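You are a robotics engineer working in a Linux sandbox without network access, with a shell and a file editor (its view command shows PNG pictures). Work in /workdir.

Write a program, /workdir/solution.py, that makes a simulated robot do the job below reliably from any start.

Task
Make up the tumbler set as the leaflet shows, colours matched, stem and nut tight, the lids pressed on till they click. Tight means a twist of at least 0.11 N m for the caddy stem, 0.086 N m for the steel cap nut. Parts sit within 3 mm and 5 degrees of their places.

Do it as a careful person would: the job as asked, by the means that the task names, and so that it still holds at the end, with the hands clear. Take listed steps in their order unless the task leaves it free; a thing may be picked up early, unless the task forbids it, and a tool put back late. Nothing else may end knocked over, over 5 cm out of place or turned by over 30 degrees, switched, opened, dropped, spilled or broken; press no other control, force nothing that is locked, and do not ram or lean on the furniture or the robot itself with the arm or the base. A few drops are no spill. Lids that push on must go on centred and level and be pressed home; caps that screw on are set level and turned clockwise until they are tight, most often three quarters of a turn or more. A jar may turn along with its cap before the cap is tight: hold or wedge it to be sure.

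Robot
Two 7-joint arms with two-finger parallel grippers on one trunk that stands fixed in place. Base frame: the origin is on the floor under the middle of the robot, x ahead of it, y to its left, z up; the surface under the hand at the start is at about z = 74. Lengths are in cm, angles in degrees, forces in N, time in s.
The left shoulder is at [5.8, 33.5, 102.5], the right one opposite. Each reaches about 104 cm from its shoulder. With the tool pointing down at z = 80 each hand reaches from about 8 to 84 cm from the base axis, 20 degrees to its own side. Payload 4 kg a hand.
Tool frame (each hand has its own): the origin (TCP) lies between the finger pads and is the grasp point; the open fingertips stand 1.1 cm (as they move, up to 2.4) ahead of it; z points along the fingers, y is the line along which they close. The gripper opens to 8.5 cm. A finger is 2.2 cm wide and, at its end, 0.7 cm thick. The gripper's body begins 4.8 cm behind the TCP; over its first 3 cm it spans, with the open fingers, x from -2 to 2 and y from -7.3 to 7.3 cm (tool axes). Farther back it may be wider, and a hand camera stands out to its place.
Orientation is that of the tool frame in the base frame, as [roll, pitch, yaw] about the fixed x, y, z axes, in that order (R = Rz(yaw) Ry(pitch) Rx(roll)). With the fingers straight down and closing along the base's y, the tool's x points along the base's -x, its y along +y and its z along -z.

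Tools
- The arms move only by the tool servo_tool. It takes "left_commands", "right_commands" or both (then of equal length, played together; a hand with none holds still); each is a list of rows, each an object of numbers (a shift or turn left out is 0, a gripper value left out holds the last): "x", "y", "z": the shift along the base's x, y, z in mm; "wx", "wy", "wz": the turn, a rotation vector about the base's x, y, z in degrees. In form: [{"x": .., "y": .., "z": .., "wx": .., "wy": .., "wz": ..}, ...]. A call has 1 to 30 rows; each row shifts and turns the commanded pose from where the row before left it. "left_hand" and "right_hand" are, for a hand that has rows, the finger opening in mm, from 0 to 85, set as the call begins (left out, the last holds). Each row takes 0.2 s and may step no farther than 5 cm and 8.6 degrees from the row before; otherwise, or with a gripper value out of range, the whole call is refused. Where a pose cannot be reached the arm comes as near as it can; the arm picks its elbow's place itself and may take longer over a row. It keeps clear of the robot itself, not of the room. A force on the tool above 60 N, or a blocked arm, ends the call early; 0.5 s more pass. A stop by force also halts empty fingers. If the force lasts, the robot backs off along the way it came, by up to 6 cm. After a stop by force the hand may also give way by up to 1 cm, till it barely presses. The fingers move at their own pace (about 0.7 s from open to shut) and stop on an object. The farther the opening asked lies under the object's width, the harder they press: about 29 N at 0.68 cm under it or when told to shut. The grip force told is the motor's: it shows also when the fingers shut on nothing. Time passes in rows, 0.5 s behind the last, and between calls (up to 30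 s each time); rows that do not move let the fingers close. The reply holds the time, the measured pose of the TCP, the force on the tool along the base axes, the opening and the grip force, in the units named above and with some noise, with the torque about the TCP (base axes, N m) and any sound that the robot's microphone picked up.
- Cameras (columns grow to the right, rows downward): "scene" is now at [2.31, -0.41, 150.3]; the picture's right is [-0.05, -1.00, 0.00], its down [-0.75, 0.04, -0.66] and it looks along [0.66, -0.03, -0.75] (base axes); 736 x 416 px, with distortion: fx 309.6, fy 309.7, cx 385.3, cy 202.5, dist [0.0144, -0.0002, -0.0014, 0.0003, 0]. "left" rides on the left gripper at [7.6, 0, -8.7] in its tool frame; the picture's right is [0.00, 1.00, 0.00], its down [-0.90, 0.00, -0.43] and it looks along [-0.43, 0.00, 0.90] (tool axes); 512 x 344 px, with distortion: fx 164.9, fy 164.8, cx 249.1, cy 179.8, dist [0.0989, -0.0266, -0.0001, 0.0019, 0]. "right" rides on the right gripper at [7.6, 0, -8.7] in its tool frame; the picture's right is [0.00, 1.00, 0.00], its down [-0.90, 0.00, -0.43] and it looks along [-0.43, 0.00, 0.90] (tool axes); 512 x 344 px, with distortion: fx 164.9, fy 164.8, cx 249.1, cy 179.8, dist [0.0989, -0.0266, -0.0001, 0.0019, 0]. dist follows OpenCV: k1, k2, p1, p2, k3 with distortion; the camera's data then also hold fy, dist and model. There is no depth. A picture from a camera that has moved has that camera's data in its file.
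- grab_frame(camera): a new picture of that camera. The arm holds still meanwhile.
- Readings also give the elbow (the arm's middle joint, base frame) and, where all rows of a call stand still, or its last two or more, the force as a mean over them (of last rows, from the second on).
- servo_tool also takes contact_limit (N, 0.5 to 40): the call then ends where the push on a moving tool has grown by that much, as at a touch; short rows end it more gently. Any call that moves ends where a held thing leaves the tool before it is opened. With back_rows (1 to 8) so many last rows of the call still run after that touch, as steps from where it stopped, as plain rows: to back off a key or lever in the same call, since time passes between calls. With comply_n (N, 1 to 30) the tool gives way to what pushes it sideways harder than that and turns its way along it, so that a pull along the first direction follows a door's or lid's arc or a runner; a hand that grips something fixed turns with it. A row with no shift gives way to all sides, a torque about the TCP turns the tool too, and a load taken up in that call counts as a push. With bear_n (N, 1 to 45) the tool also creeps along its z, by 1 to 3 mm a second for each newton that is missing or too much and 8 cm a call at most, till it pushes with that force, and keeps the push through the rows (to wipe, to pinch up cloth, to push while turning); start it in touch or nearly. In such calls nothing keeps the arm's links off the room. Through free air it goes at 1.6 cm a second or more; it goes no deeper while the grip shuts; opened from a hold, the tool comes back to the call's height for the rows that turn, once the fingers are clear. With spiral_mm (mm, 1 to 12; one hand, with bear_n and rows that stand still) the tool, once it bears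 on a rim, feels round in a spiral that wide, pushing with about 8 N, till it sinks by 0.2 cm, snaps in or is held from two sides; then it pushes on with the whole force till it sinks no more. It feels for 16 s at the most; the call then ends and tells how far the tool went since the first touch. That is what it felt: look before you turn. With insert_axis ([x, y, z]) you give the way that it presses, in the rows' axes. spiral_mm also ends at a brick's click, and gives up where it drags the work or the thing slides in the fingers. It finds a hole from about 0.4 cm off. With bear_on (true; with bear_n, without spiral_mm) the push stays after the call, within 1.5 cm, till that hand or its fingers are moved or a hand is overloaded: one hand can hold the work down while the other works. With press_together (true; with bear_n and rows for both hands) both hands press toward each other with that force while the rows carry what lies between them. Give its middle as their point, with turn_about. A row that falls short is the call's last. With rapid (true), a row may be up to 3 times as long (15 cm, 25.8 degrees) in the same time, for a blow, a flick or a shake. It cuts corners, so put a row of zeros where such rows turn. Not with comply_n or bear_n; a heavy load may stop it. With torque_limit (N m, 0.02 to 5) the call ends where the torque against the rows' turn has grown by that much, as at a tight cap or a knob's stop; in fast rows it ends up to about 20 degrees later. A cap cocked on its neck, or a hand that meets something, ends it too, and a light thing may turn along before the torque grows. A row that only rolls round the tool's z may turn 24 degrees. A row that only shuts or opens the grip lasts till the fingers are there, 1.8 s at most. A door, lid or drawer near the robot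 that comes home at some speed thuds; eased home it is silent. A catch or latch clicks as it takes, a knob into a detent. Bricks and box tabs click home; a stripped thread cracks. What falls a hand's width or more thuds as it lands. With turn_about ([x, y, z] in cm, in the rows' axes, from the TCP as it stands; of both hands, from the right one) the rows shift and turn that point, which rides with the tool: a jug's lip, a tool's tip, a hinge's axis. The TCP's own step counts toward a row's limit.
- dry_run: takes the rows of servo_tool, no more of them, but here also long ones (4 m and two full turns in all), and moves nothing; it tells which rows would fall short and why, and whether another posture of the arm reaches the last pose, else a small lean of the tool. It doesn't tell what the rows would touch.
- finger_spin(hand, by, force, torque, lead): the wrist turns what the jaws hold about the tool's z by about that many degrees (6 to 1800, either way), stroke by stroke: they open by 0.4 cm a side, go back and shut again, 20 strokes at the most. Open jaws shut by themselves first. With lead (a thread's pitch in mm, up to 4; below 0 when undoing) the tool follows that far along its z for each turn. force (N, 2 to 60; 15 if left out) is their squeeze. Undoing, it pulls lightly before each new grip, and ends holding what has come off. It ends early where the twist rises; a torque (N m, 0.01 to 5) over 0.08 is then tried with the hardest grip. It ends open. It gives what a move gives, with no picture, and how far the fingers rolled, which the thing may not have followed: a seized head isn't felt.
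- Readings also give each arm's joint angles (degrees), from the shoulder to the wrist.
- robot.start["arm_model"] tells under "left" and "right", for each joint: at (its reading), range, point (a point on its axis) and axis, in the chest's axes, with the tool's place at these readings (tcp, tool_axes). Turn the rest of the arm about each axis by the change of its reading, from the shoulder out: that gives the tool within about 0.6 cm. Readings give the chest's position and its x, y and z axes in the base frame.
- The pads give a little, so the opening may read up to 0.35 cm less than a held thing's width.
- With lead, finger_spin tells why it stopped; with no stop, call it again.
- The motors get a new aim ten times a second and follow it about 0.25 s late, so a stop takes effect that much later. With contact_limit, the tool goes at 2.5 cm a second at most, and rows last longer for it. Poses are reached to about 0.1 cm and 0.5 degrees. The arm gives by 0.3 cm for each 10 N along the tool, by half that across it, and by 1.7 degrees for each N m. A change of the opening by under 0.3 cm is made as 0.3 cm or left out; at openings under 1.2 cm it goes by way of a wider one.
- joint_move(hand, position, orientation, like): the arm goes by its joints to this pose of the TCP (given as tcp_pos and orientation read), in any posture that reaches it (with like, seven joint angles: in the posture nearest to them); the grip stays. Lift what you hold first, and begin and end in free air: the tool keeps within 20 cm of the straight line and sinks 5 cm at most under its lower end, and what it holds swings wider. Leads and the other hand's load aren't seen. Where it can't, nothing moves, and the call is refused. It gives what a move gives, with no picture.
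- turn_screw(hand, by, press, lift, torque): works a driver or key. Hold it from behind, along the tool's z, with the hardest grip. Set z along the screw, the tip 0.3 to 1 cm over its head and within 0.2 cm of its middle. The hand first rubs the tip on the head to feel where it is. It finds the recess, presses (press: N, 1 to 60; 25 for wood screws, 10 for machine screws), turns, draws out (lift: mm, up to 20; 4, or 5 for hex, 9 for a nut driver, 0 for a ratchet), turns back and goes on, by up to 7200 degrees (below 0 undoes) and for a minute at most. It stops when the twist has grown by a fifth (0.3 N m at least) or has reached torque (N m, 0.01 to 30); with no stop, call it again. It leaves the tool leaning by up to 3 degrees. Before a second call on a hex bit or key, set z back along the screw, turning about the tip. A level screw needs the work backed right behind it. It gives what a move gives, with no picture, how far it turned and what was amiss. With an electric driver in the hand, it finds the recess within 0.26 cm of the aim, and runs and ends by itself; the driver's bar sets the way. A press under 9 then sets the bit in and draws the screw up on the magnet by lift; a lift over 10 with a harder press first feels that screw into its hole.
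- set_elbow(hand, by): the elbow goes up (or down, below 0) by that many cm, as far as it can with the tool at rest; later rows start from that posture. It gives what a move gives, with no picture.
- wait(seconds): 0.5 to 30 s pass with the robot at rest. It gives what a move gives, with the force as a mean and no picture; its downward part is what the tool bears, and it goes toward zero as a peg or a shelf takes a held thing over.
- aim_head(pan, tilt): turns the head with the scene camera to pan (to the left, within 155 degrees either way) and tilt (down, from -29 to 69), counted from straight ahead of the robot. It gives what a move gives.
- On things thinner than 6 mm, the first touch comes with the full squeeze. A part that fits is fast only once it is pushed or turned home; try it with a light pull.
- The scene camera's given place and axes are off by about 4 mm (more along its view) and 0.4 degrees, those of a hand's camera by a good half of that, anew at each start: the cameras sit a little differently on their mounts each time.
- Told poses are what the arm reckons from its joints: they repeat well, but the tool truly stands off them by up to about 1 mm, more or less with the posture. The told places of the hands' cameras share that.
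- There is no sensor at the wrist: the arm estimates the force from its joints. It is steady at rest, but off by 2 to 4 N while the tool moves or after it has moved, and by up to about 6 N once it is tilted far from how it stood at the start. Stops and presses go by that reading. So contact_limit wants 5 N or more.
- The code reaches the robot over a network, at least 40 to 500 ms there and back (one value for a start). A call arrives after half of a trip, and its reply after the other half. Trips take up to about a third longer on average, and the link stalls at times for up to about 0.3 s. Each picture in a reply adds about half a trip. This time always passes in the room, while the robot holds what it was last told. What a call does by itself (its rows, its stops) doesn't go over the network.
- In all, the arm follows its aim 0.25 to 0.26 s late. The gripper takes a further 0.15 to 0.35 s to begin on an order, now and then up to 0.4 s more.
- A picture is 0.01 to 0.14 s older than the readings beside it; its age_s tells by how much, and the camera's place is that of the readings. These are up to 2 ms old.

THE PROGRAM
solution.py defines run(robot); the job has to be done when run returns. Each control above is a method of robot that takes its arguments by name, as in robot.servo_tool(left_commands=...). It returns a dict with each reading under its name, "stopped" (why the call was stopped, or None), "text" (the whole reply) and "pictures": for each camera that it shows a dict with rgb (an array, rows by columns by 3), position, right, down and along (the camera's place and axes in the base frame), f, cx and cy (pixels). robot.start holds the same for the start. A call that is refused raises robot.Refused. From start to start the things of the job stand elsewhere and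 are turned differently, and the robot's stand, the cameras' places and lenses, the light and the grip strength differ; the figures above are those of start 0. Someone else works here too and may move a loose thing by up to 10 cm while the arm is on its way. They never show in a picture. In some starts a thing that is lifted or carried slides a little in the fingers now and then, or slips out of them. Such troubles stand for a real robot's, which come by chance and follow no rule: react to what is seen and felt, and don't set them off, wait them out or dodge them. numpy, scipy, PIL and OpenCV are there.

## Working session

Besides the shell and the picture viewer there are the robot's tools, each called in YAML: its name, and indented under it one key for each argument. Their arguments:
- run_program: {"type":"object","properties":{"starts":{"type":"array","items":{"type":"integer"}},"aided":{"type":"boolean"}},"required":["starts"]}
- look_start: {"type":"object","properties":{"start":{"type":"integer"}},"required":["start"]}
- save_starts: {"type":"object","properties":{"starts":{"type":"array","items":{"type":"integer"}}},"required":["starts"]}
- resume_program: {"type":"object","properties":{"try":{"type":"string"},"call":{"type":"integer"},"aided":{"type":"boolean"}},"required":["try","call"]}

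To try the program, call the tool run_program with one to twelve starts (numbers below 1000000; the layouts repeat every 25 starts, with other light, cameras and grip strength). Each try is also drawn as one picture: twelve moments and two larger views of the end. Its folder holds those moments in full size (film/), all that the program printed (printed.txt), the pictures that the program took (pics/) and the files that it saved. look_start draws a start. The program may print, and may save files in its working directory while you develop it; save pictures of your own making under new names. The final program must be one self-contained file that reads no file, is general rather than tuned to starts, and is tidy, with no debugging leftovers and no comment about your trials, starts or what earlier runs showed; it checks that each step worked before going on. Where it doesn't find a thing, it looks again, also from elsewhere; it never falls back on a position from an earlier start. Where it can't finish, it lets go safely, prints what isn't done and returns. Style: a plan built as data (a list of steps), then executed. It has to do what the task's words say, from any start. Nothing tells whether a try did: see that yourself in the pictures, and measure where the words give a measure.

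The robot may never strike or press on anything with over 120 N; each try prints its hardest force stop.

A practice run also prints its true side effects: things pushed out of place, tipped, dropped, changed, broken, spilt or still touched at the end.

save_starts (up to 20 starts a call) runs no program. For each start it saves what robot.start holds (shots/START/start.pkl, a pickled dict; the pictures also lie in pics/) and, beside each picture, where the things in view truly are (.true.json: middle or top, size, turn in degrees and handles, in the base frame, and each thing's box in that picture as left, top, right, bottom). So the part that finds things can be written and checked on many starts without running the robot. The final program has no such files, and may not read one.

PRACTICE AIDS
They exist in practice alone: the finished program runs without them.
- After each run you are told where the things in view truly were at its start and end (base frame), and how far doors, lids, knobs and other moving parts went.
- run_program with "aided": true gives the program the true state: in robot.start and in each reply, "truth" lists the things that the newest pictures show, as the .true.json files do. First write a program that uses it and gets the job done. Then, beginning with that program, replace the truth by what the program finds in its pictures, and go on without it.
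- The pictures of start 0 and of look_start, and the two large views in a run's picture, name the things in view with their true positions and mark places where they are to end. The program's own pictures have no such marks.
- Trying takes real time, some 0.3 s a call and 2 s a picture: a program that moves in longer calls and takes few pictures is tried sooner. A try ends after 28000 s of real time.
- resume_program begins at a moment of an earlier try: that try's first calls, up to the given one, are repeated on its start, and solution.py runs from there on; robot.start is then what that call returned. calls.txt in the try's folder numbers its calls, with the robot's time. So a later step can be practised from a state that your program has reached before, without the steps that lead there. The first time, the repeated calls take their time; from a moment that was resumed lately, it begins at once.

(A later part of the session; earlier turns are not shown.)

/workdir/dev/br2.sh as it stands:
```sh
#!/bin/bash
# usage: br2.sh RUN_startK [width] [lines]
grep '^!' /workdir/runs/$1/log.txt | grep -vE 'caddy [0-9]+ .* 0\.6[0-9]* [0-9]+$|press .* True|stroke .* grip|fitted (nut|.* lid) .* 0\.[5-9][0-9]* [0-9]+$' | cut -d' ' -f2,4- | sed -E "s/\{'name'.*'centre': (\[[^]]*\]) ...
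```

```bash
cd /workdir; sed -n 461,915p src/60_job.py
```

```text
        tall = room.points[room.points[:, 2] > TRAY_RIM + 0.1]
        return sorted((spot for spot in spots[level & (spots[:, 2] <= TRAY_FLOOR)]
                       if flat(tall - spot).min() > reach + 2.5 and flat(room.points - spot).min() > reach + 1.5),
                      key=lambda spot: max(flat(spot - arm.chain.shoulder) for arm in self.arms))

    def can_carry(self, arm, part, hold, take, leave):
        hand = Hand(arm.chain, FITTINGS[part.kind].diameter, part, hold)
        return self.bench.room(part).route(hand, take.raised(LIFT), leave) is not None

    def choose_grasp(self, part, pose, goal, rise):
        """The arm, the hold and its stances that take a part from a pose straight to `rise` above a place; or None.

        It is a usual hold, unless the part is slender and has fallen over.
        """
        fitting, fallen, choices = FITTINGS[part.kind], part.shape.slender and pose.tilt > 20, []
        holds = [(-0.12 * rank, fitting.hold(lean)) for rank, lean in enumerate(fitting.leans)]
        if fallen:
            holds += [(worth - 3, hold) for group in fitting.odd_holds(replace(part, pose=pose))
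                      for worth, hold in group[:2] if fitting.serves(hold)]
        for arm, (worth, hold) in product(self.arms, holds):
            leaving = self.takings(arm, part, hold, pose) and self.leavings(arm, part, hold, goal, rise)
            taking = leaving and self.takings(arm, part, hold, pose, arm.chain.roll(leaving[0][1]))
            if len(taking) > (0 if fallen else 1) and len(leaving) > 1:
                choices.append((worth + taking[:2][-1][0] + leaving[1][0], arm, hold, taking, leaving[0][1]))
        for _, arm, hold, taking, leave in sorted(choices, key=lambda choice: -choice[0])[:4]:
            if self.can_carry(arm, part, hold, taking[0][1], leave.raised(rise)):
                return arm, hold, [stance for _, stance in taking]
        return None

    def best_taking(self, arm, part, holds):
        """The first of a few of these holds that a hand can get on a part, as (merit, arm, hold, stances); or None."""
        for worth, hold in holds[::len(holds) // 6 + 1]:
            taking = self.takings(arm, part, hold, part.pose)
            if taking:
                return worth + taking[0][0] - abs(taking[0][1].lean) / 90, arm, hold, [stance for _, stance in taking]
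        return None

    def choose_detour(self, part):
        """The arm, any hold and its stances that take a part to a free spot, if possible to stand there; or None."""
        fitting = FITTINGS[part.kind]
        usual, odd = [[(-lean / 80, fitting.hold(lean))] for lean in (0, 10, 20, 30)], list(fitting.odd_holds(part))
        for groups, side in [(groups, side) for side in resting_sides(part) for groups in (usual, odd)]:
            groups = [[(worth, hold) for worth, hold in holds
                       if any(clears(part, hold, tilt) for tilt in landing_tilts(part, hold, side))] for holds in groups]
            choices = filter(None, (self.best_taking(arm, part, holds) for holds in groups for arm in self.arms))
            for _, arm, hold, stances in sorted(choices, key=lambda choice: -choice[0])[:12]:
                ends = (leavings[0].raised(HOVER) for *_, leavings in islice(self.landings(arm, part, hold, side), 2))
                if any(self.can_carry(arm, part, hold, stances[0], end) for end in ends):
                    return arm, hold, stances
        return None

    def sight_before_taking(self, arm, part):
        """Measure a part from just above it; returns whether it is still at its place. If it is in doubt, it is lost."""
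        bench, view, before = self.bench, arm.look(), part.pose
        bench.note_moves(view, part)
        if part.studied:
            freedom = Freedom((0.2, 0.2, 0.05, 1, 1, 1), pivot=UP * part.shape.height / 2)
            fit = measure([view], part, before, freedom, bench.things(part))
            part.pose, seen = fit.pose if fit.good else before, fit.support > 0.3 or fit.points < 20
        elif part.kind == "straw":
            fit = measure([view], part, before, Freedom((1, 1, 0.001, 2, 2, 0.001)), bench.things(part), 0.5)
            part.pose, seen = fit.pose, fit.good
        else:
            support = bench.sighted(view, part) or bench.sighted(view, part, 11.0, 0.75)
            seen = support > (0 if part.kind == "nut" or flat(part.pose.pos - before.pos) > 1.0 else 0.5)
        LOG("sight", part.name, part.pose.pos - before.pos, round(part.pose.tilt, 1), round(locals().get("support") or locals().get("fit", Fit(0, 0, 0)).support, 2), low=flat(part.pose.pos - before.pos) > 0.6 or not seen)
        if not seen:
            part.lose()
        return seen and flat(part.pose.pos - before.pos) < 1.0

    def grip(self, arm, part, stance):
        """Come down to a stance and shut the jaws on a part."""
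        fitting = FITTINGS[part.kind]
        arm.jaws(opening(part))
        arm.glide(stance.raised(0.5), 0.6, contact_limit=10)
        if arm.pose.pos[2] > stance.pos[2] + 0.9:
            part.lose()
            raise Trouble(f"the fingers met something on their way to the {part.name}")
        arm.settle(stance)
        arm.jaws(0)
        LOG("grip", part.name, arm.side, stance.values, arm.width, arm.read("grasp_force"), low=part.studied)
        if not fitting.diameter - fitting.give - 0.45 < arm.width < fitting.diameter + 0.3:
            part.lose()
            raise Trouble(f"the jaws missed the {part.name}")

    def grip_crosswise(self, arm, part, hold, stance):
        """Grip a part anew at right angles, which centres it between the pads both ways; returns the new stance."""
        part.pose = stance.pose @ hold
        arm.jaws(opening(part))
        arm.rise(LIFT)
        stances = [other for _, other in self.takings(arm, part, hold, part.pose, arm.read("joint angles")[6])]
        stances.sort(key=lambda other: abs(other.pose.rot[:, 1] @ stance.pose.rot[:, 1]) // 0.25)
        stance = self.go(arm, stances, LIFT)
        self.grip(arm, part, stance)
        return stance

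    def pick(self, part, arm, hold, stances):
        """Take a part from one of the stances and lift it, unless it turns out to have been moved."""
        fitting, before = FITTINGS[part.kind], part.pose
        self.set_jaws(arm, (OPEN, opening(part)), stances[0].raised(LIFT))
        stance = self.go(arm, stances, LIFT)
        if not self.sight_before_taking(arm, part):
            return
        stance = arm.near_turn(Stance.of(part.pose @ before.inverse() @ stance.pose))
        spread = (0.2, 0.03, 0.2, 0.3, 2.0) if part.studied else (0.3, 0.03, 0.001, 0.001, 0.001)
        self.grip(arm, part, stance)
        if part.kind == "nut" and abs(lean_of(hold)) < 1:
            jaws, stance = stance.pose.rot[:, 1], self.grip_crosswise(arm, part, hold, stance)
            spread = (0.03 + 0.3 * abs(jaws @ stance.pose.rot[:, 1]), 0.03, 0.001, 0.001, 0.001)
        part.squash = min(1.0, (arm.width + 0.1) / fitting.diameter) if part.kind == "boot" else 1.0
        arm.load, arm.hold, arm.held_width, part.turned = part, arm.pose.inverse() @ stance.pose @ hold, arm.width, 0.0
        arm.hold.pos[1] = 0.0
        fit = self.measure_load(arm, arm.look(), spread, slid=part.studied)
        if part.studied and fit.support < 0.28 and fit.points >= 40:
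            self.let_go(arm, None, opening(part))
            raise Trouble(f"the {part.name} is not between the pads as it should be")
        arm.play(stance.line_to(stance.raised(1.0), 0.3) + stance.raised(1.0).line_to(stance.raised(LIFT), 0.6))

    def take(self, part, goal, rise, shifted):
        """Pick a part up, if possible so that it can go straight to the goal.

        If it is hemmed in, pick up a neighbour that is not among those `shifted` already.
        """
        choice = self.choose_grasp(part, part.pose, goal, rise) or self.choose_detour(part)
        if choice:
            return self.pick(part, *choice)
        for other in sorted(self.bench.loose(part, *shifted), key=lambda other: flat(other.middle - part.middle)):
            if other.kind in FITTINGS and not other.shape.slender and flat(other.middle - part.middle) < ELBOW_ROOM - 2:
                choice = self.choose_detour(other)
                if choice:
                    return self.pick(other, *choice)
        part.lose()
        raise Trouble(f"neither hand can take the {part.name}")

    def can_deliver(self, arm, goal, rise):
        """Whether a hand holds its part in a way that is fit for putting it in, and can get to the goal with it."""
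        return (FITTINGS[arm.load.kind].serves(arm.hold)
                and self.way(arm, [stance for _, stance in self.leavings(arm, arm.load, arm.hold, goal, rise)], rise))

    def fetch(self, part, goal, rise):
        """Get a part into a hand that can take it to the goal and return that arm; None if it turns out to be there."""
        shifted = []
        for _ in range(20):
            arm = next((arm for arm in self.arms if arm.load), None)
            if arm and arm.load is not part:
                shifted.append(arm.load)
                self.put_down(arm, lambda pose: part.pose is None or flat(pose.pos - part.middle) > ELBOW_ROOM)
            elif arm and self.can_deliver(arm, goal, rise):
                return arm
            elif arm:
                self.put_down(arm, lambda pose: self.choose_grasp(part, pose, goal, rise))
            elif part.pose is None:
                self.find(part, goal)
                if part.pose is None:
                    raise Trouble(f"the {part.name} is not to be found")
            elif self.bench.lost():
                other = self.bench.lost()[0]
                self.find(other)
                other.last_seen = None
            elif np.linalg.norm(part.pose.pos - goal - UP * FITTINGS[part.kind].proud) < 0.4 and part.pose.tilt < 4:
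                return None
            else:
                self.take(part, goal, rise, shifted)
        raise Trouble(f"the {part.name} does not get into a hand")

    def measure_load(self, arm, view, spread=(0.1, 0.03, 0.1, 0.3, 1.0), slid=False):
        """Measure how the held part sits between the pads: along them, across them, in height and in tilt.

        If it may have `slid`, it is also looked for farther from where it sat.
        """
        part, tool = arm.load, view.hand[0]
        across = tool.rot[:, 1]
        axes = np.array([np.cross(across, part.pose.axis), across, part.pose.axis]).T
        freedom = Freedom(spread + (0.001,), axes, UP * part.pose.local(tool.pos)[2])
        others = self.bench.things(part, self.bench.caddy)
        fit = measure([view], part, part.pose, freedom, others)
        LOG("load", part.name, round(fit.support, 2), fit.points, (fit.pose.pos - part.pose.pos) @ axes, round(fit.pose.tilt, 2), low=np.linalg.norm(fit.pose.pos - part.pose.pos) > 0.25 or not fit.good)
        if slid:
            slides = grid(steps(0.9, 0.15), [0], np.arange(-1.5, 0.7, 0.15), [0], steps(16, 1), [0])
            start = best_match([view], part, part.pose, slides, freedom, others)[0]
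            far = measure([view], part, start, replace(freedom, spread=(0.3, 0.03, 0.3, 0.3, 3, 0.001)), others)
            LOG("  far", round(far.support, 2), far.points, (far.pose.pos - part.pose.pos) @ axes, round(far.pose.tilt, 2), low=far.support > fit.support + 0.15)
            fit = far if far.support > max(fit.support + 0.2, 0.55) and far.points >= 50 else fit
        if fit.good:
            part.pose, arm.hold = fit.pose, tool.inverse() @ fit.pose
        return fit

    def let_go(self, arm, foot, width=None):
        """Open the jaws and leave the part standing on a place; without one, it has to be found again."""
        part, arm.load = arm.load, None
        part.lose()
        if foot is not None:
            part.pose = Pose(foot)
        arm.jaws(width or opening(part))

    def put_down(self, arm, suits=lambda pose: True):
        """Set the held part down on a free spot, if possible upright and in a pose that suits."""
        def suitable(spot, tilt, stances):
            return suits(part.shape.resting(spot, stances[0].azimuth, tilt) if part.shape.slender else Pose(spot))

        part = arm.load
        landings = (landing for side in resting_sides(part) for fussy in (True, False)
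                    for landing in islice(self.landings(arm, part, arm.hold, side), 40) if not fussy or suitable(*landing))
        spot, tilt, stances = next((landing for landing in landings if self.way(arm, landing[2], HOVER)), [None] * 3)
        if spot is None:
            raise Trouble(f"there is no place to set the {part.name} down")
        azimuth = self.go(arm, stances, HOVER).azimuth
        self.measure_load(arm, arm.look(), slid=True)
        stance = Stance.holding(arm.hold, part.shape.resting(spot, azimuth, tilt), azimuth)
        LOG("put down", part.name, spot, round(tilt), stance.values, low=True)
        arm.settle(stance.raised(HOVER), 0.15)
        arm.glide(stance.raised(-0.8), 0.1, contact_limit=5)
        part.pose = arm.pose @ arm.hold
        self.let_go(arm, np.r_[part.pose.pos[:2], spot[2]] if abs(tilt) < 30 and part.kind != "nut" else None)
        arm.rise(LIFT)

    # -- fitting

    def fitted(self, kind, well):
        """The part of a kind that is fitted at a well, or in the middle if that is None."""
        caddy = self.bench.caddy
        middle = caddy.pose.pos if well is None else caddy.pose.place(WELLS[well])
        return next((part for part in caddy.parts if part.kind == kind and flat(part.pose.pos - middle) < 2), None)

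    def seat(self, kind, well):
        """Where the foot of a part is to end."""
        fitting, caddy = FITTINGS[kind], self.bench.caddy
        if fitting.base in SNUG:
            base = self.fitted(fitting.base, well)
            middle = base.pose.place(UP * (fitting.seat + fitting.depth - FITTINGS[base.kind].seat))
        else:
            middle = caddy.pose.pos if well is None else caddy.pose.place(WELLS[well])
        return np.r_[middle[:2], CADDY_TOP + fitting.seat]

    def part_for(self, kind, well):
        """The loose part that belongs at a well; of the straws, one that is in hand or astray, else the leftmost."""
        bench = self.bench
        if kind != "straw":
            return bench.part(kind, None if well is None else bench.caddy.colours[well])
        straws = [straw for straw in bench.of_kind(kind) if straw not in bench.caddy.parts]
        return max(straws, key=lambda straw: (any(arm.load is straw for arm in self.arms),
                                              straw.studied or straw in bench.lost(),
                                              straw.pose.pos[1] if straw.pose else -math.inf))

    def measure_fitted(self, view, part, spread):
        """Measure a fitted part near its pose; returns whether it shows there."""
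        freedom = Freedom((spread, spread, spread, 0.5, 0.5, 0.001))
        fit = measure([view], part, part.pose, freedom, self.bench.things(part), search=spread)
        LOG("fitted", part.name, fit.pose.pos - part.pose.pos, round(fit.pose.tilt, 1), round(fit.support, 2), fit.points, low=fit.support < 0.55 or np.linalg.norm(fit.pose.pos - part.pose.pos) > 0.25)
        if fit.good:
            part.pose = fit.pose
        return fit.good

    def line_up(self, arm, well, azimuth, miss):
        """Measure the held part and its seat, and hold it just over that seat, off by `miss`."""
        part, fitting, view = arm.load, FITTINGS[arm.load.kind], arm.look()
        base = fitting.base and self.fitted(fitting.base, well)
        self.measure_load(arm, view, slid=True)
        if fitting.base in CUPS and self.bench.knocked_out(view, base):
            raise Trouble(f"the {base.name} has left its seat")
        if not self.bench.caddy_sighted(view):
            raise Trouble("the caddy is not where it was")
        if fitting.base in SNUG:
            self.measure_fitted(view, base, 0.08)
        seated = Stance.holding(arm.hold, Pose(self.seat(part.kind, well) + turn(UP * azimuth)[:, :2] @ miss), azimuth)
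        arm.settle(seated.raised(fitting.depth + 0.4))
        return seated

    def lower(self, arm, seated):
        """Lower the held part onto its seat; returns whether it went in, and if not, lifts it again.

        The grip has so little play on the rod that it may have to feel for it. A cup that has begun to go in and
        binds is pushed on, since it would take a boot along if it were lifted. A part that meets nothing has missed.
        """
        def short():
            return arm.pose.pos[2] - seated.pos[2] - fitting.proud

        part, fitting = arm.load, FITTINGS[arm.load.kind]
        entered = seated.raised(max(fitting.depth - 1.0, fitting.proud - 0.5))
        if not arm.glide(entered, 0.15, contact_limit=6)["stopped"] and fitting.depth > 1.5:
            arm.glide(seated.raised(-0.4), 0.4, contact_limit=6)
        if part.kind == "grip" and short() > 0.8:
            arm.stay(2, bear_n=8, spiral_mm=8, insert_axis=[0, 0, -1])
        for force in CUP_PRESSES if part.kind in CUPS else ():
            if 0.25 < short() < fitting.depth - 0.22:
                LOG("push on", part.name, round(short(), 2), force, low=True)
                arm.stay(8, bear_n=force, insert_axis=[0, 0, -1])
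        LOG("lower", part.name, round(short(), 2), low=not -0.2 < short() < 0.2)
        if -0.3 < short() < min((fitting.depth - fitting.proud) / 2, 0.8):
            return True
        arm.rise(fitting.depth - fitting.proud - short() + HOVER)
        return False

    def insert(self, arm, well, rise):
        """Take the held part to its seat, leave it there, and see that it is in."""
        part = arm.load
        leaving = self.leavings(arm, part, arm.hold, self.seat(part.kind, well), rise, roll=arm.read("joint angles")[6])
        azimuth = self.go(arm, [stance for _, stance in leaving], rise).azimuth
        if not any(self.lower(arm, self.line_up(arm, well, azimuth, miss)) for miss in MISSES):
            self.put_down(arm)
            raise Trouble(f"the {part.name} does not go in")
        self.let_go(arm, self.seat(part.kind, well) + UP * FITTINGS[part.kind].proud)
        arm.rise(3.0)
        if part.kind != "nut" and not self.measure_fitted(arm.look(), part, 0.15):
            part.lose()
            raise Trouble(f"the {part.name} is not in its seat")

    def fit(self, kind, well=None):
        """Bring a part to its seat; if the part that it goes into has been knocked out, that one first."""
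        part, rise, base = self.part_for(kind, well), FITTINGS[kind].depth + HOVER, FITTINGS[kind].base
        if base and not self.fitted(base, well):
            self.fit(base, well)
        arm = self.fetch(part, self.seat(kind, well), rise)
        if arm:
            self.insert(arm, well, rise)
        self.bench.caddy.parts.append(part)

    def press_lid(self, well):
        """Press on the middle of a lid with the fingertips until it clicks."""
        lid = self.fitted("lid", well)
        arm = self.nearest_arm(lid.pose.pos)
        top = lid.pose.place(UP * lid.shape.height)
        stances = [Stance.aimed(top, tip_reach(PRESSING_WIDTH), azimuth, lean)
                   for lean in (0, 8, 16) for azimuth in range(0, 360, 10)]
        stances = [stance.shifted(-1.1 * np.sign(stance.lean) * stance.pose.rot[:, 0]) for stance in stances]
        room = self.bench.room(lid, self.fitted("tumbler", well))
        found = reaches(room, arm, stances, PRESSING_WIDTH, 2.0, top, arm.read("joint angles")[6])
        arm.jaws(PRESSING_WIDTH)
        stance = self.go(arm, [entry[1] for entry in sorted(found, key=lambda entry: 0.04 * entry[1].lean - entry[0])], 2.0)
        self.check_caddy(arm)
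        stance = stance.shifted(lid.pose.place(UP * lid.shape.height) - top)
        arm.settle(stance.raised(0.6), 0.15)
        arm.glide(stance.raised(-0.5), 0.15, contact_limit=5)
        short = arm.pose.pos[2] - stance.pos[2]
        for force in LID_PRESSES if abs(short) < 0.4 else ():
            if lid.clicked:
                break
            lid.clicked = "snap" in arm.stay(4, bear_n=force, insert_axis=[0, 0, -1])["text"]
            LOG("press", lid.name, round(short, 2), force, arm.read("force"), lid.clicked, low=lid.clicked)
        arm.rise(3.0)
        if not lid.clicked:
            raise Trouble(f"the {lid.name} does not click")

    # -- screwing

    def regrip(self, arm, part):
        """Wind the open hand back, and take the part on the caddy's middle again, upright and pressing on it."""
        def stance(rise):
            foot = self.bench.caddy.pose.pos + UP * (fitting.seat + rise)
            return Stance.holding(fitting.hold(0), Pose(foot), arm.stance.azimuth)

        fitting = FITTINGS[part.kind]
        arm.glide(stance(1.1 + fitting.proud))
        arm.spin(150 + arm.chain.outward * arm.read("joint angles")[6])
        self.check_caddy(arm)
        arm.settle(stance(0.1))
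        arm.spin(-8)
        arm.jaws(0)
        if arm.width < fitting.diameter - 0.5:
            self.bench.caddy.parts.remove(part)
            part.pose, part.last_seen = None, self.bench.caddy.pose.pos
        if abs(arm.width - fitting.diameter) > 0.3:
            arm.jaws(fitting.diameter + SLACK)
            raise Trouble(f"the {part.name} is not on its thread")
        arm.stay(3, bear_n=SCREW_PRESS)

    def stroke(self, arm, part):
        """Turn the held part clockwise, in short steps once the thread's free run is over, until something else gives.

        Returns how far the hand turned and what gave: "caddy" if that turned along, "grip" if the jaws slipped
        (at which the hand sinks faster than the thread), else None.
        """
        caddy, fitting, (pitch, free_run) = self.bench.caddy, FITTINGS[part.kind], THREADS[part.kind]
        yaw, turned, heights = caddy.pose.yaw, 0.0, [arm.pose.pos[2]]
        while turned < STROKE - SHORT_STEP:
            step = np.clip(free_run - part.turned, SHORT_STEP, min(LONG_STEP, STROKE - turned))
            azimuth = arm.stance.azimuth
            arm.spin(-step, bear_n=SCREW_PRESS, torque_limit=0.5)
            step_made = max((azimuth - arm.stance.azimuth + 10) % 360 - 10, 5)
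            turned, part.turned = turned + step_made, part.turned + step_made
            heights = (heights[-5:] if step == SHORT_STEP else heights[-1:]) + [arm.pose.pos[2] + pitch * turned / 360]
            proud = max(fitting.proud - pitch * part.turned / 360, 0)
            part.pose = Pose(caddy.pose.pos + UP * (fitting.seat + proud))
            self.check_caddy(arm)
            LOG("   turned", round(part.turned), round(heights[0] - heights[-1], 2), round(wrap(yaw - caddy.pose.yaw), 1), arm.read("wrist_torque")[2], arm.width, arm.read("grasp_force"))
            if wrap(yaw - caddy.pose.yaw) > 4:
                return turned, "caddy"
            if heights[0] - heights[-1] > (0.1 if step == SHORT_STEP else 0.2):
                return turned, "grip"
        return turned, None

    def screw_down(self, kind):
        """Turn a part on its thread until it is tight.

        The wrist's torque reading is too rough to tell. But it takes about twice the asked twist to make the
        pressed-down caddy turn along, or to make the hardest grip slip; a slip counts once it comes again at once.
        """
        if not self.fitted(kind, None):
            self.fit(kind)
        part, fitting, slipped = self.fitted(kind, None), FITTINGS[kind], False
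        if part.pose.pos[0] > WORKING_X + 4:
            self.draw_caddy_near(self.nearest_arm(part.pose.pos))
        stances = [Stance.holding(fitting.hold(0), Pose(part.pose.pos), azimuth) for azimuth in range(0, 360, 30)]
        arm = max(self.arms, key=lambda arm: min(arm.chain.ease(stances[0].raised(3)), 2)
                  - flat(arm.pose.pos - part.pose.pos) / 100)
        arm.jaws(fitting.diameter + SLACK)
        if flat(arm.pose.pos - part.pose.pos) > 2:
            self.go(arm, sorted(stances, key=lambda stance: abs(arm.chain.roll(stance))), LIFT)
        for _ in range(16):
            self.regrip(arm, part)
            turned, gave = self.stroke(arm, part)
            arm.jaws(fitting.diameter + SLACK)
            arm.rise(1.0)
            LOG("stroke", kind, round(part.turned), gave, low=gave)
            if gave == "caddy" or gave and slipped and turned < 7 * SHORT_STEP:
                break
            slipped = gave == "grip"
        else:
            raise Trouble(f"the {kind} does not get tight")
        arm.rise(3.0)
        if part.turned < THREADS[kind][1]:
            raise Trouble(f"the {kind} binds before it is down on its seat")
        part.pose = Pose(self.seat(kind, None))

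    # -- getting clear

    def back_off(self):
        """Let go of anything that is not a load, and lift the hands clear; high if it is not known where a thing is."""
        for arm in self.arms:
            arm.aim = arm.pose
            if not arm.load and arm.read("grasp_force") > 5 and arm.width > 0.2:
                arm.jaws(min(arm.width + SLACK, OPEN))
            if self.bench.room(arm.load).gap(arm.hand, arm.stance) < 1.5 and arm.chain.ease(arm.stance.raised(3)) > 0:
                arm.rise(3.0)
            roll = arm.read("joint angles")[6]
            unwound = replace(arm.stance, azimuth=arm.stance.azimuth + arm.chain.outward * math.copysign(30, roll))
            if abs(roll) > 168 and self.bench.room(arm.load).gap(arm.hand, unwound) > 1.0:
                arm.glide(unwound)
            rise = CLEAR_HEIGHT - arm.pose.pos[2]
            if (self.bench.lost() or self.bench.caddy.missed) and rise > 1:
                self.go(arm, [Stance.of(arm.aim).raised(share * rise) for share in (1, 0.7, 0.4, 0)])

    def recover(self):
        """Get ready to try a step again."""
        self.back_off()
        if self.bench.caddy.missed:
            self.find_caddy_again()

    def withdraw(self):
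        """Set down whatever a hand still holds, and take both hands aside."""
        for arm in self.arms:
            if arm.load:
                self.put_down(arm)
        for arm in self.arms:
            self.park(arm)
```

```bash
cd /workdir; ls; ls dev; cat dev/st.sh; cat dev/e_slip2.py; cat /tmp/t4.py; cat dev/tail_run.py
```

```text
__pycache__
dev
pics
runs
shots
solution.py
src
start0
base0.py
br2.sh
brief.sh
build.sh
cam.py
e1.py
e10.py
e11.py
e12.py
e13.py
e14.py
e15.py
e16.py
e17.py
e18.py
e19.py
e2.py
e20.py
e21.py
e22.py
e23.py
e3.py
e4.py
e5.py
e6.py
e7.py
e8.py
e9.py
e_drop.py
e_drop2.py
e_flip.py
e_nut.py
e_slip.py
e_slip2.py
ed.py
ex.py
fake.py
kin.py
lg.sh
lib.py
m.png
m2.png
m_right2.npy
meas.py
mont.py
plan_all.sh
show.py
sol_034.py
src_034
src_035
src_036
src_038
src_039
src_040
src_043
src_044
src_v1
st.sh
t_any.py
t_cal.py
t_cal2.py
t_case.py
t_chart.py
t_ends.py
t_ends2.py
t_ends3.py
t_fallen.py
t_load.py
t_load2.py
t_load3.py
t_load4.py
t_nut.py
t_plan.py
t_route.py
t_scene.py
t_seat.py
t_shape.py
t_sight.py
t_stem.py
t_study.py
t_study2.py
tail_exp.py
tail_run.py
truths.py
truths.txt
#!/bin/bash
# straw part of a log, compact
bash /workdir/dev/br2.sh $1 150 2000 | awk '/DROP straw|straw slipped/{f=1} f' | grep -vE 'truth \[[-0-9., ]*83\.[0-9]\]|truth \[7[0-9.]*, [-0-9.]*, 81.7|on purpose|servo|fitted' | sed -E 's/study straw \[[^]]*\]/S/; s/ straw//g; s/([0-9]\.[0-9])[0-9]\b(.*\])/\1\2/g; s/ (far|near) (left|right) in://' | awk '/ lower /{l=l" "$3; next} l{print "   lower" l; l=""} /^[0-9]+ S /{s=$0; next} /truth/{if(s){print s; s=""}; t=$0; sub(/^[0-9]+ truth/,"",t); if(!(t in seen)){seen[t]=1; print "     T" t}; next} {if(s){print s; s=""}; print}' | cut -c1-110
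# dev only: lets chosen parts go once, at a random point of their real way; goes on after a failed straw
RND = [None]; VICTIMS = set(); DONE = set()
_sweep = Arm.sweep
def _dropping_sweep(arm, corners):
    part = arm.load
    if part is None or part.name not in VICTIMS or id(part) in DONE or len(corners[0].line_to(corners[-1], 2.5)) < 3: return _sweep(arm, corners)
    DONE.add(id(part))
    stances = [s for a, b in zip(corners, corners[1:]) for s in a.line_to(b, 2.5)]
    k = int(RND[0].integers(0, len(stances)))
    if k: _sweep(arm, [corners[0]] + stances[:k])
    arm.play(stances[k:k + 2], **{arm.side + '_hand': min(85.0, 10 * FITTINGS[part.kind].diameter + 8)})
    part.pose = arm.pose @ arm.hold; arm.load = None
    LOG('DROP', part.name, part.middle, f'{k}/{len(stances)}', low=True)
    part.lose(); arm.stay(4)
    raise Trouble(f'the {part.name} slipped out (on purpose)')
Arm.sweep = _dropping_sweep
def play_steps(job, steps_):
    for step in steps_:
        if not carry_out(job, step):
            print('GAVE UP', step.aim)
            if step.arguments[:1] != ('straw',) or any(a.load for a in job.arms): return
            part = job.part_for(*step.arguments); part.pose = Pose(job.seat(*step.arguments)); job.bench.caddy.parts.append(part)
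    print('END')
def run(robot):
    rnd = RND[0] = np.random.default_rng(SEED + int(100 * robot.start['left_tcp_pos'][0]))
    VICTIMS.update(pick_victims(rnd)); play_steps(Job(robot), make_plan())
SEED = 11; TRIES = 4
def pick_victims(rnd): return {'nut', 'straw', COLOURS[rnd.integers(4)] + ' lid'}

# ---------------- dev helpers -----------------
import pickle, time, io, os
np.set_printoptions(precision=2, suppress=True, linewidth=200)
_LOG = open('log.txt', 'a'); _print = print; ROBOT = [object()]; Link.n = 0; CLOCK = [0]
def LOG(*a, low=False):
    _print('!' if low else ' ', Link.n, round(CLOCK[0]), *a, file=_LOG, flush=True)
def print(*a):
    LOG('PRINT', *a, low=True); _print(Link.n, *[str(x)[:150] for x in a])
_call = Link.call
def _logged(self, control, **k):
    r = _call(self, control, **k); Link.n += 1; CLOCK[0] = r.get('clock', CLOCK[0])
    if control != 'grab_frame':
        h = k.get('hand') or ('left' if 'left_commands' in k else 'right')
        extra = [l for l in r['text'].split('\n') if not l.startswith(('clock', 'left_', 'right_', 'chest', 'head', 'truth')) and 'joints allow' not in l]
        opts = {a: b for a, b in k.items() if not a.endswith('commands') and a not in ('hand', 'like', 'position', 'orientation')}
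        txt = '|'.join(extra).replace('; the commanded pose now lies on the row\'s line, as far along as the tool got', '').replace('the force on the tool changed by as much as was asked', 'touch')[:170]
        LOG('    .', control[:5], h[0], opts or '', r[h + '_tcp_pos'], 'F', r[h + '_force'], 'w', r[h + '_width'], r[h + '_grasp_force'], txt, low=bool(txt) and not txt.endswith(('touch', 'snap')))
    return r
Link.call = _logged
KINDS = ('Job', 'Bench', 'Arm', 'Link', 'Chain', 'Pose', 'Part', 'Caddy', 'Stance', 'View', 'Band')
class _P(pickle.Pickler):
    def persistent_id(self, o):
        if o is ROBOT[0]: return 'robot'
        if isinstance(o, type) and globals().get(o.__name__) is o and o.__name__ in KINDS: return o.__name__
class _U(pickle.Unpickler):
    def persistent_load(self, n): return ROBOT[0] if n == 'robot' else globals()[n]
def dump(o, name):
    with open(name, 'wb') as f: _P(f).dump(o)
def undump(name):
    with open(name, 'rb') as f: return _U(f).load()
def checkpoint(job, tag):
    job.link.readings.pop('pictures', None); job.n = Link.n; dump(job, f'ck_{tag}.pkl'); LOG('CHECKPOINT', tag)
def restore(robot, path):
    ROBOT[0] = robot; job = undump('/workdir/runs/' + path); Link.n = job.n; JOB[0] = job; return job
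JOB = [None]; _look = Arm.look
def _saved_look(arm):
    v = _look(arm)
    dump(dict(pic=arm.link.readings['pictures'][arm.side], mount=arm.mount, balance=arm.balance, hand=v.hand, bench=JOB[0].bench, load=arm.load, hold=arm.hold, truth=arm.link.readings.get('truth')), f'v{Link.n:03d}.pkl')
    return v
Arm.look = _saved_look
_carry_out = carry_out
def carry_out(job, step):
    JOB[0] = job; ROBOT[0] = job.link.robot; k = make_plan().index(step)
    checkpoint(job, f'{k:02d}'); LOG('STEP', k, step.aim, 'cpu', round(time.process_time()))
    return _carry_out(job, step)
def go_on(robot, path, last=99):
    job = restore(robot, path)
    for step in make_plan()[int(path[-6:-4]):last + 1]:
        if not carry_out(job, step): print('gave up'); break
    return job

_study = Job.study
def _logged_study(job, part, place):
    r = _study(job, part, place)
    for t in job.link.readings.get('truth') or []:
        if part.kind in t['name'] and (part.colour in t['name'] or part.colour not in COLOURS): LOG('   truth', t['centre'], t.get('tilt'), low=True)
    return r
Job.study = _logged_study
```

```bash
cd /workdir; cat dev/lib.py; cat dev/show.py; cat dev/t_case.py; cat /tmp/s3.py
```

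```text
import glob, json, pickle, sys, time
import numpy as np
from PIL import Image, ImageDraw
exec(''.join(open(f).read() for f in sorted(glob.glob('/workdir/src/[0-8]*.py'))),globals())
def LOG(*a,low=False):
    if VERBOSE[0]: print(*a)
VERBOSE=[0]
np.set_printoptions(precision=2,suppress=True,linewidth=170)
def pic(f):
    if f.endswith('.pkl'): return pickle.load(open(f,'rb'))
    p=json.load(open(f[:-4]+'.json')); p['rgb']=np.array(Image.open(f).convert('RGB')); return p
NOM=Pose(np.array([7.58,0,-8.7]),np.array([[0,1,0],[-0.9028,0,-0.43],[-0.43,0,0.9028]]).T)
def handview(f,mount=None,width=8.5):
    p=pic(f); v=View(p,mount); v.hand=(v.told@NOM.inverse(),width); return v
def truth(s):
    th={}
    for c in ['scene','left','right']:
        for t in json.load(open(f'/workdir/shots/{s%25}/pics/000_{c}.true.json'))['things']:
            th[(t['name'],tuple(t['centre']))]=t
    out={}
    for (n,c),t in th.items():
        w=n.split(); k={'tumbler caddy':'caddy','steel straw':'straw','round caddy grip':'grip'}.get(n) or w[0]+' '+w[-1]
        out.setdefault(k,[]).append(np.array([c[0],c[1],t['foot_top_z'][0],t['yaw']]))
    return out
def draw(view,items,scale=3,box=None):
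    im=Image.fromarray(view.image.astype(np.uint8)); im=im.resize((im.width*scale,im.height*scale),Image.BICUBIC); d=ImageDraw.Draw(im); allp=[]
    for thing,pose,others in items:
        _,px,_=view.edges(thing,pose,others); allp.append(px)
        for u,v in (px+.5)*scale: d.rectangle([u-.5,v-.5,u+.5,v+.5],fill=(255,0,0))
    if box=='auto':
        a=np.concatenate(allp)
        if not len(a): return im
        box=np.r_[a.min(0)-12,a.max(0)+12]
    return im.crop(tuple(int(b*scale) for b in box)) if box is not None else im
def sheet(ims,out,cols,cell=None):
    if cell: 
        ims=[m.resize((max(1,int(m.width*min(cell/m.width,cell/m.height))),max(1,int(m.height*min(cell/m.width,cell/m.height)))),Image.LANCZOS) for m in ims]
    w=max(m.width for m in ims);h=max(m.height for m in ims); W=Image.new('RGB',(w*cols,h*((len(ims)+cols-1)//cols)))
    for i,m in enumerate(ims): W.paste(m,((i%cols)*w,(i//cols)*h))
    W.save(out)
KINDS = ('Room','Hand','Job', 'Bench', 'Arm', 'Link', 'Chain', 'Pose', 'Part', 'Caddy', 'Stance', 'View', 'Band')
class _U(pickle.Unpickler):
    def persistent_load(self, n): return None if n == 'robot' else globals()[n]
def undump(name): return _U(open(name,'rb')).load()
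def saved(f):
    d=undump(f); v=View(d['pic'],d['mount'],d['hand'],d['balance']); return v,d

class _P(pickle.Pickler):
    def persistent_id(self, o):
        if isinstance(o, type) and globals().get(o.__name__) is o and o.__name__ in KINDS: return o.__name__
def dump(o, name):
    with open(name, 'wb') as f: _P(f).dump(o)
# usage: show.py out cols box(l,t,r,b) scale [raw] files...
import sys; sys.path.insert(0,'/workdir/dev')
from lib import *
out,cols,box,sc=sys.argv[1],int(sys.argv[2]),tuple(map(int,sys.argv[3].split(','))),int(sys.argv[4]); fs=sys.argv[5:]; raw=fs[0]=='raw'; ims=[]
for f in fs[raw:]:
    v,d=saved(f); th=d['bench'].things()
    im=draw(v,[] if raw else [(t,t.pose,[o for o in th if o is not t]) for t in th],sc,box); ImageDraw.Draw(im).text((3,3),f[-22:],fill=(255,255,0)); ims.append(im)
sheet(ims,out,cols)
# planner on a saved state: case(run, vfile, kind, colour, middle, axis) -> job, part
import sys; args=sys.argv[1:]; sys.argv=sys.argv[:1]
exec(open('/workdir/dev/t_plan.py').read())
class K(J):
    def let_go(s,arm,foot,width=None):
        s.laid=arm.pose@arm.hold; s.log+=f' t{s.laid.tilt:.0f}'; p=arm.load; m=s.laid.place(UP*p.shape.height/2); m[2]=s.bench.room(p).floor(m[None])[0]; t=s.laid.tilt; s.laid=p.shape.resting(m,bearing_of(s.laid.axis),0 if t<62 else p.shape.lying if t<120 else 180); J.let_go(s,arm,foot)
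    def find(s,part,seat=None): part.pose=s.laid; part.studied=True
    def pick(s,part,arm,hold,stances):
        s.log+=f' pick {arm.side[0]} L{stances[0].lean:.0f}b{stances[0].bank:.0f}/{stances[0].azimuth%360:.0f} lam{lean_of(hold):.0f} h{-hold.pos@hold.axis:.1f}'; J.pick(s,part,arm,hold,stances)
def case(run,v,kind,middle,axis,colour=None):
    n=int(run.split('start')[1])%25; f=Fake(n); job=K(f); job.f=f; job.log=''; job.bench=undump(f'/workdir/runs/{run}/v{v:03d}.pkl')['bench']; job.withdraw()
    p=next(p for p in job.bench.lost() if p.kind==kind); axis=unit(np.array(axis,float)); p.pose=Pose(np.array(middle)-axis*p.shape.height/2,frames_along(axis)); p.studied=True
    return job,p
def finish(job,p):
    well=job.bench.caddy.colours.index(p.colour) if p.colour in COLOURS else sum(q.kind=='straw' for q in job.bench.caddy.parts) if p.kind=='straw' else None
    t0=time.time()
    try: job.fit(p.kind,well)
    except Trouble as e: job.log+=f' [{e}]'
    print(p.name,job.log,f'cpu {time.time()-t0:.0f}',flush=True)
import sys; sys.path.insert(0,'/workdir/dev')
from lib import *
VERBOSE[0]=1
for ns,pl in (((1018,1022,1025),(54,-10.8)),((1029,1032,1036),(57.4,-13.7)),((1040,1043,1047),(61.6,-17.6)),((1074,1078,1082),(44.8,-16.8))):
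    vs=[saved('043_start11/v%d.pkl'%n) for n in ns]; b=vs[0][1]['bench']; vs=[v for v,_ in vs]; p=b.lost()[0]; t=time.time(); pl=np.r_[pl,75.25]
    f=b.measure_fallen(vs,p,pl,Pose(pl)); print('=>',f.pose.place(UP*7.1),f.pose.axis,round(f.support,2),b.room().admits(replace(p,pose=f.pose),vs),round(time.time()-t,1))
```

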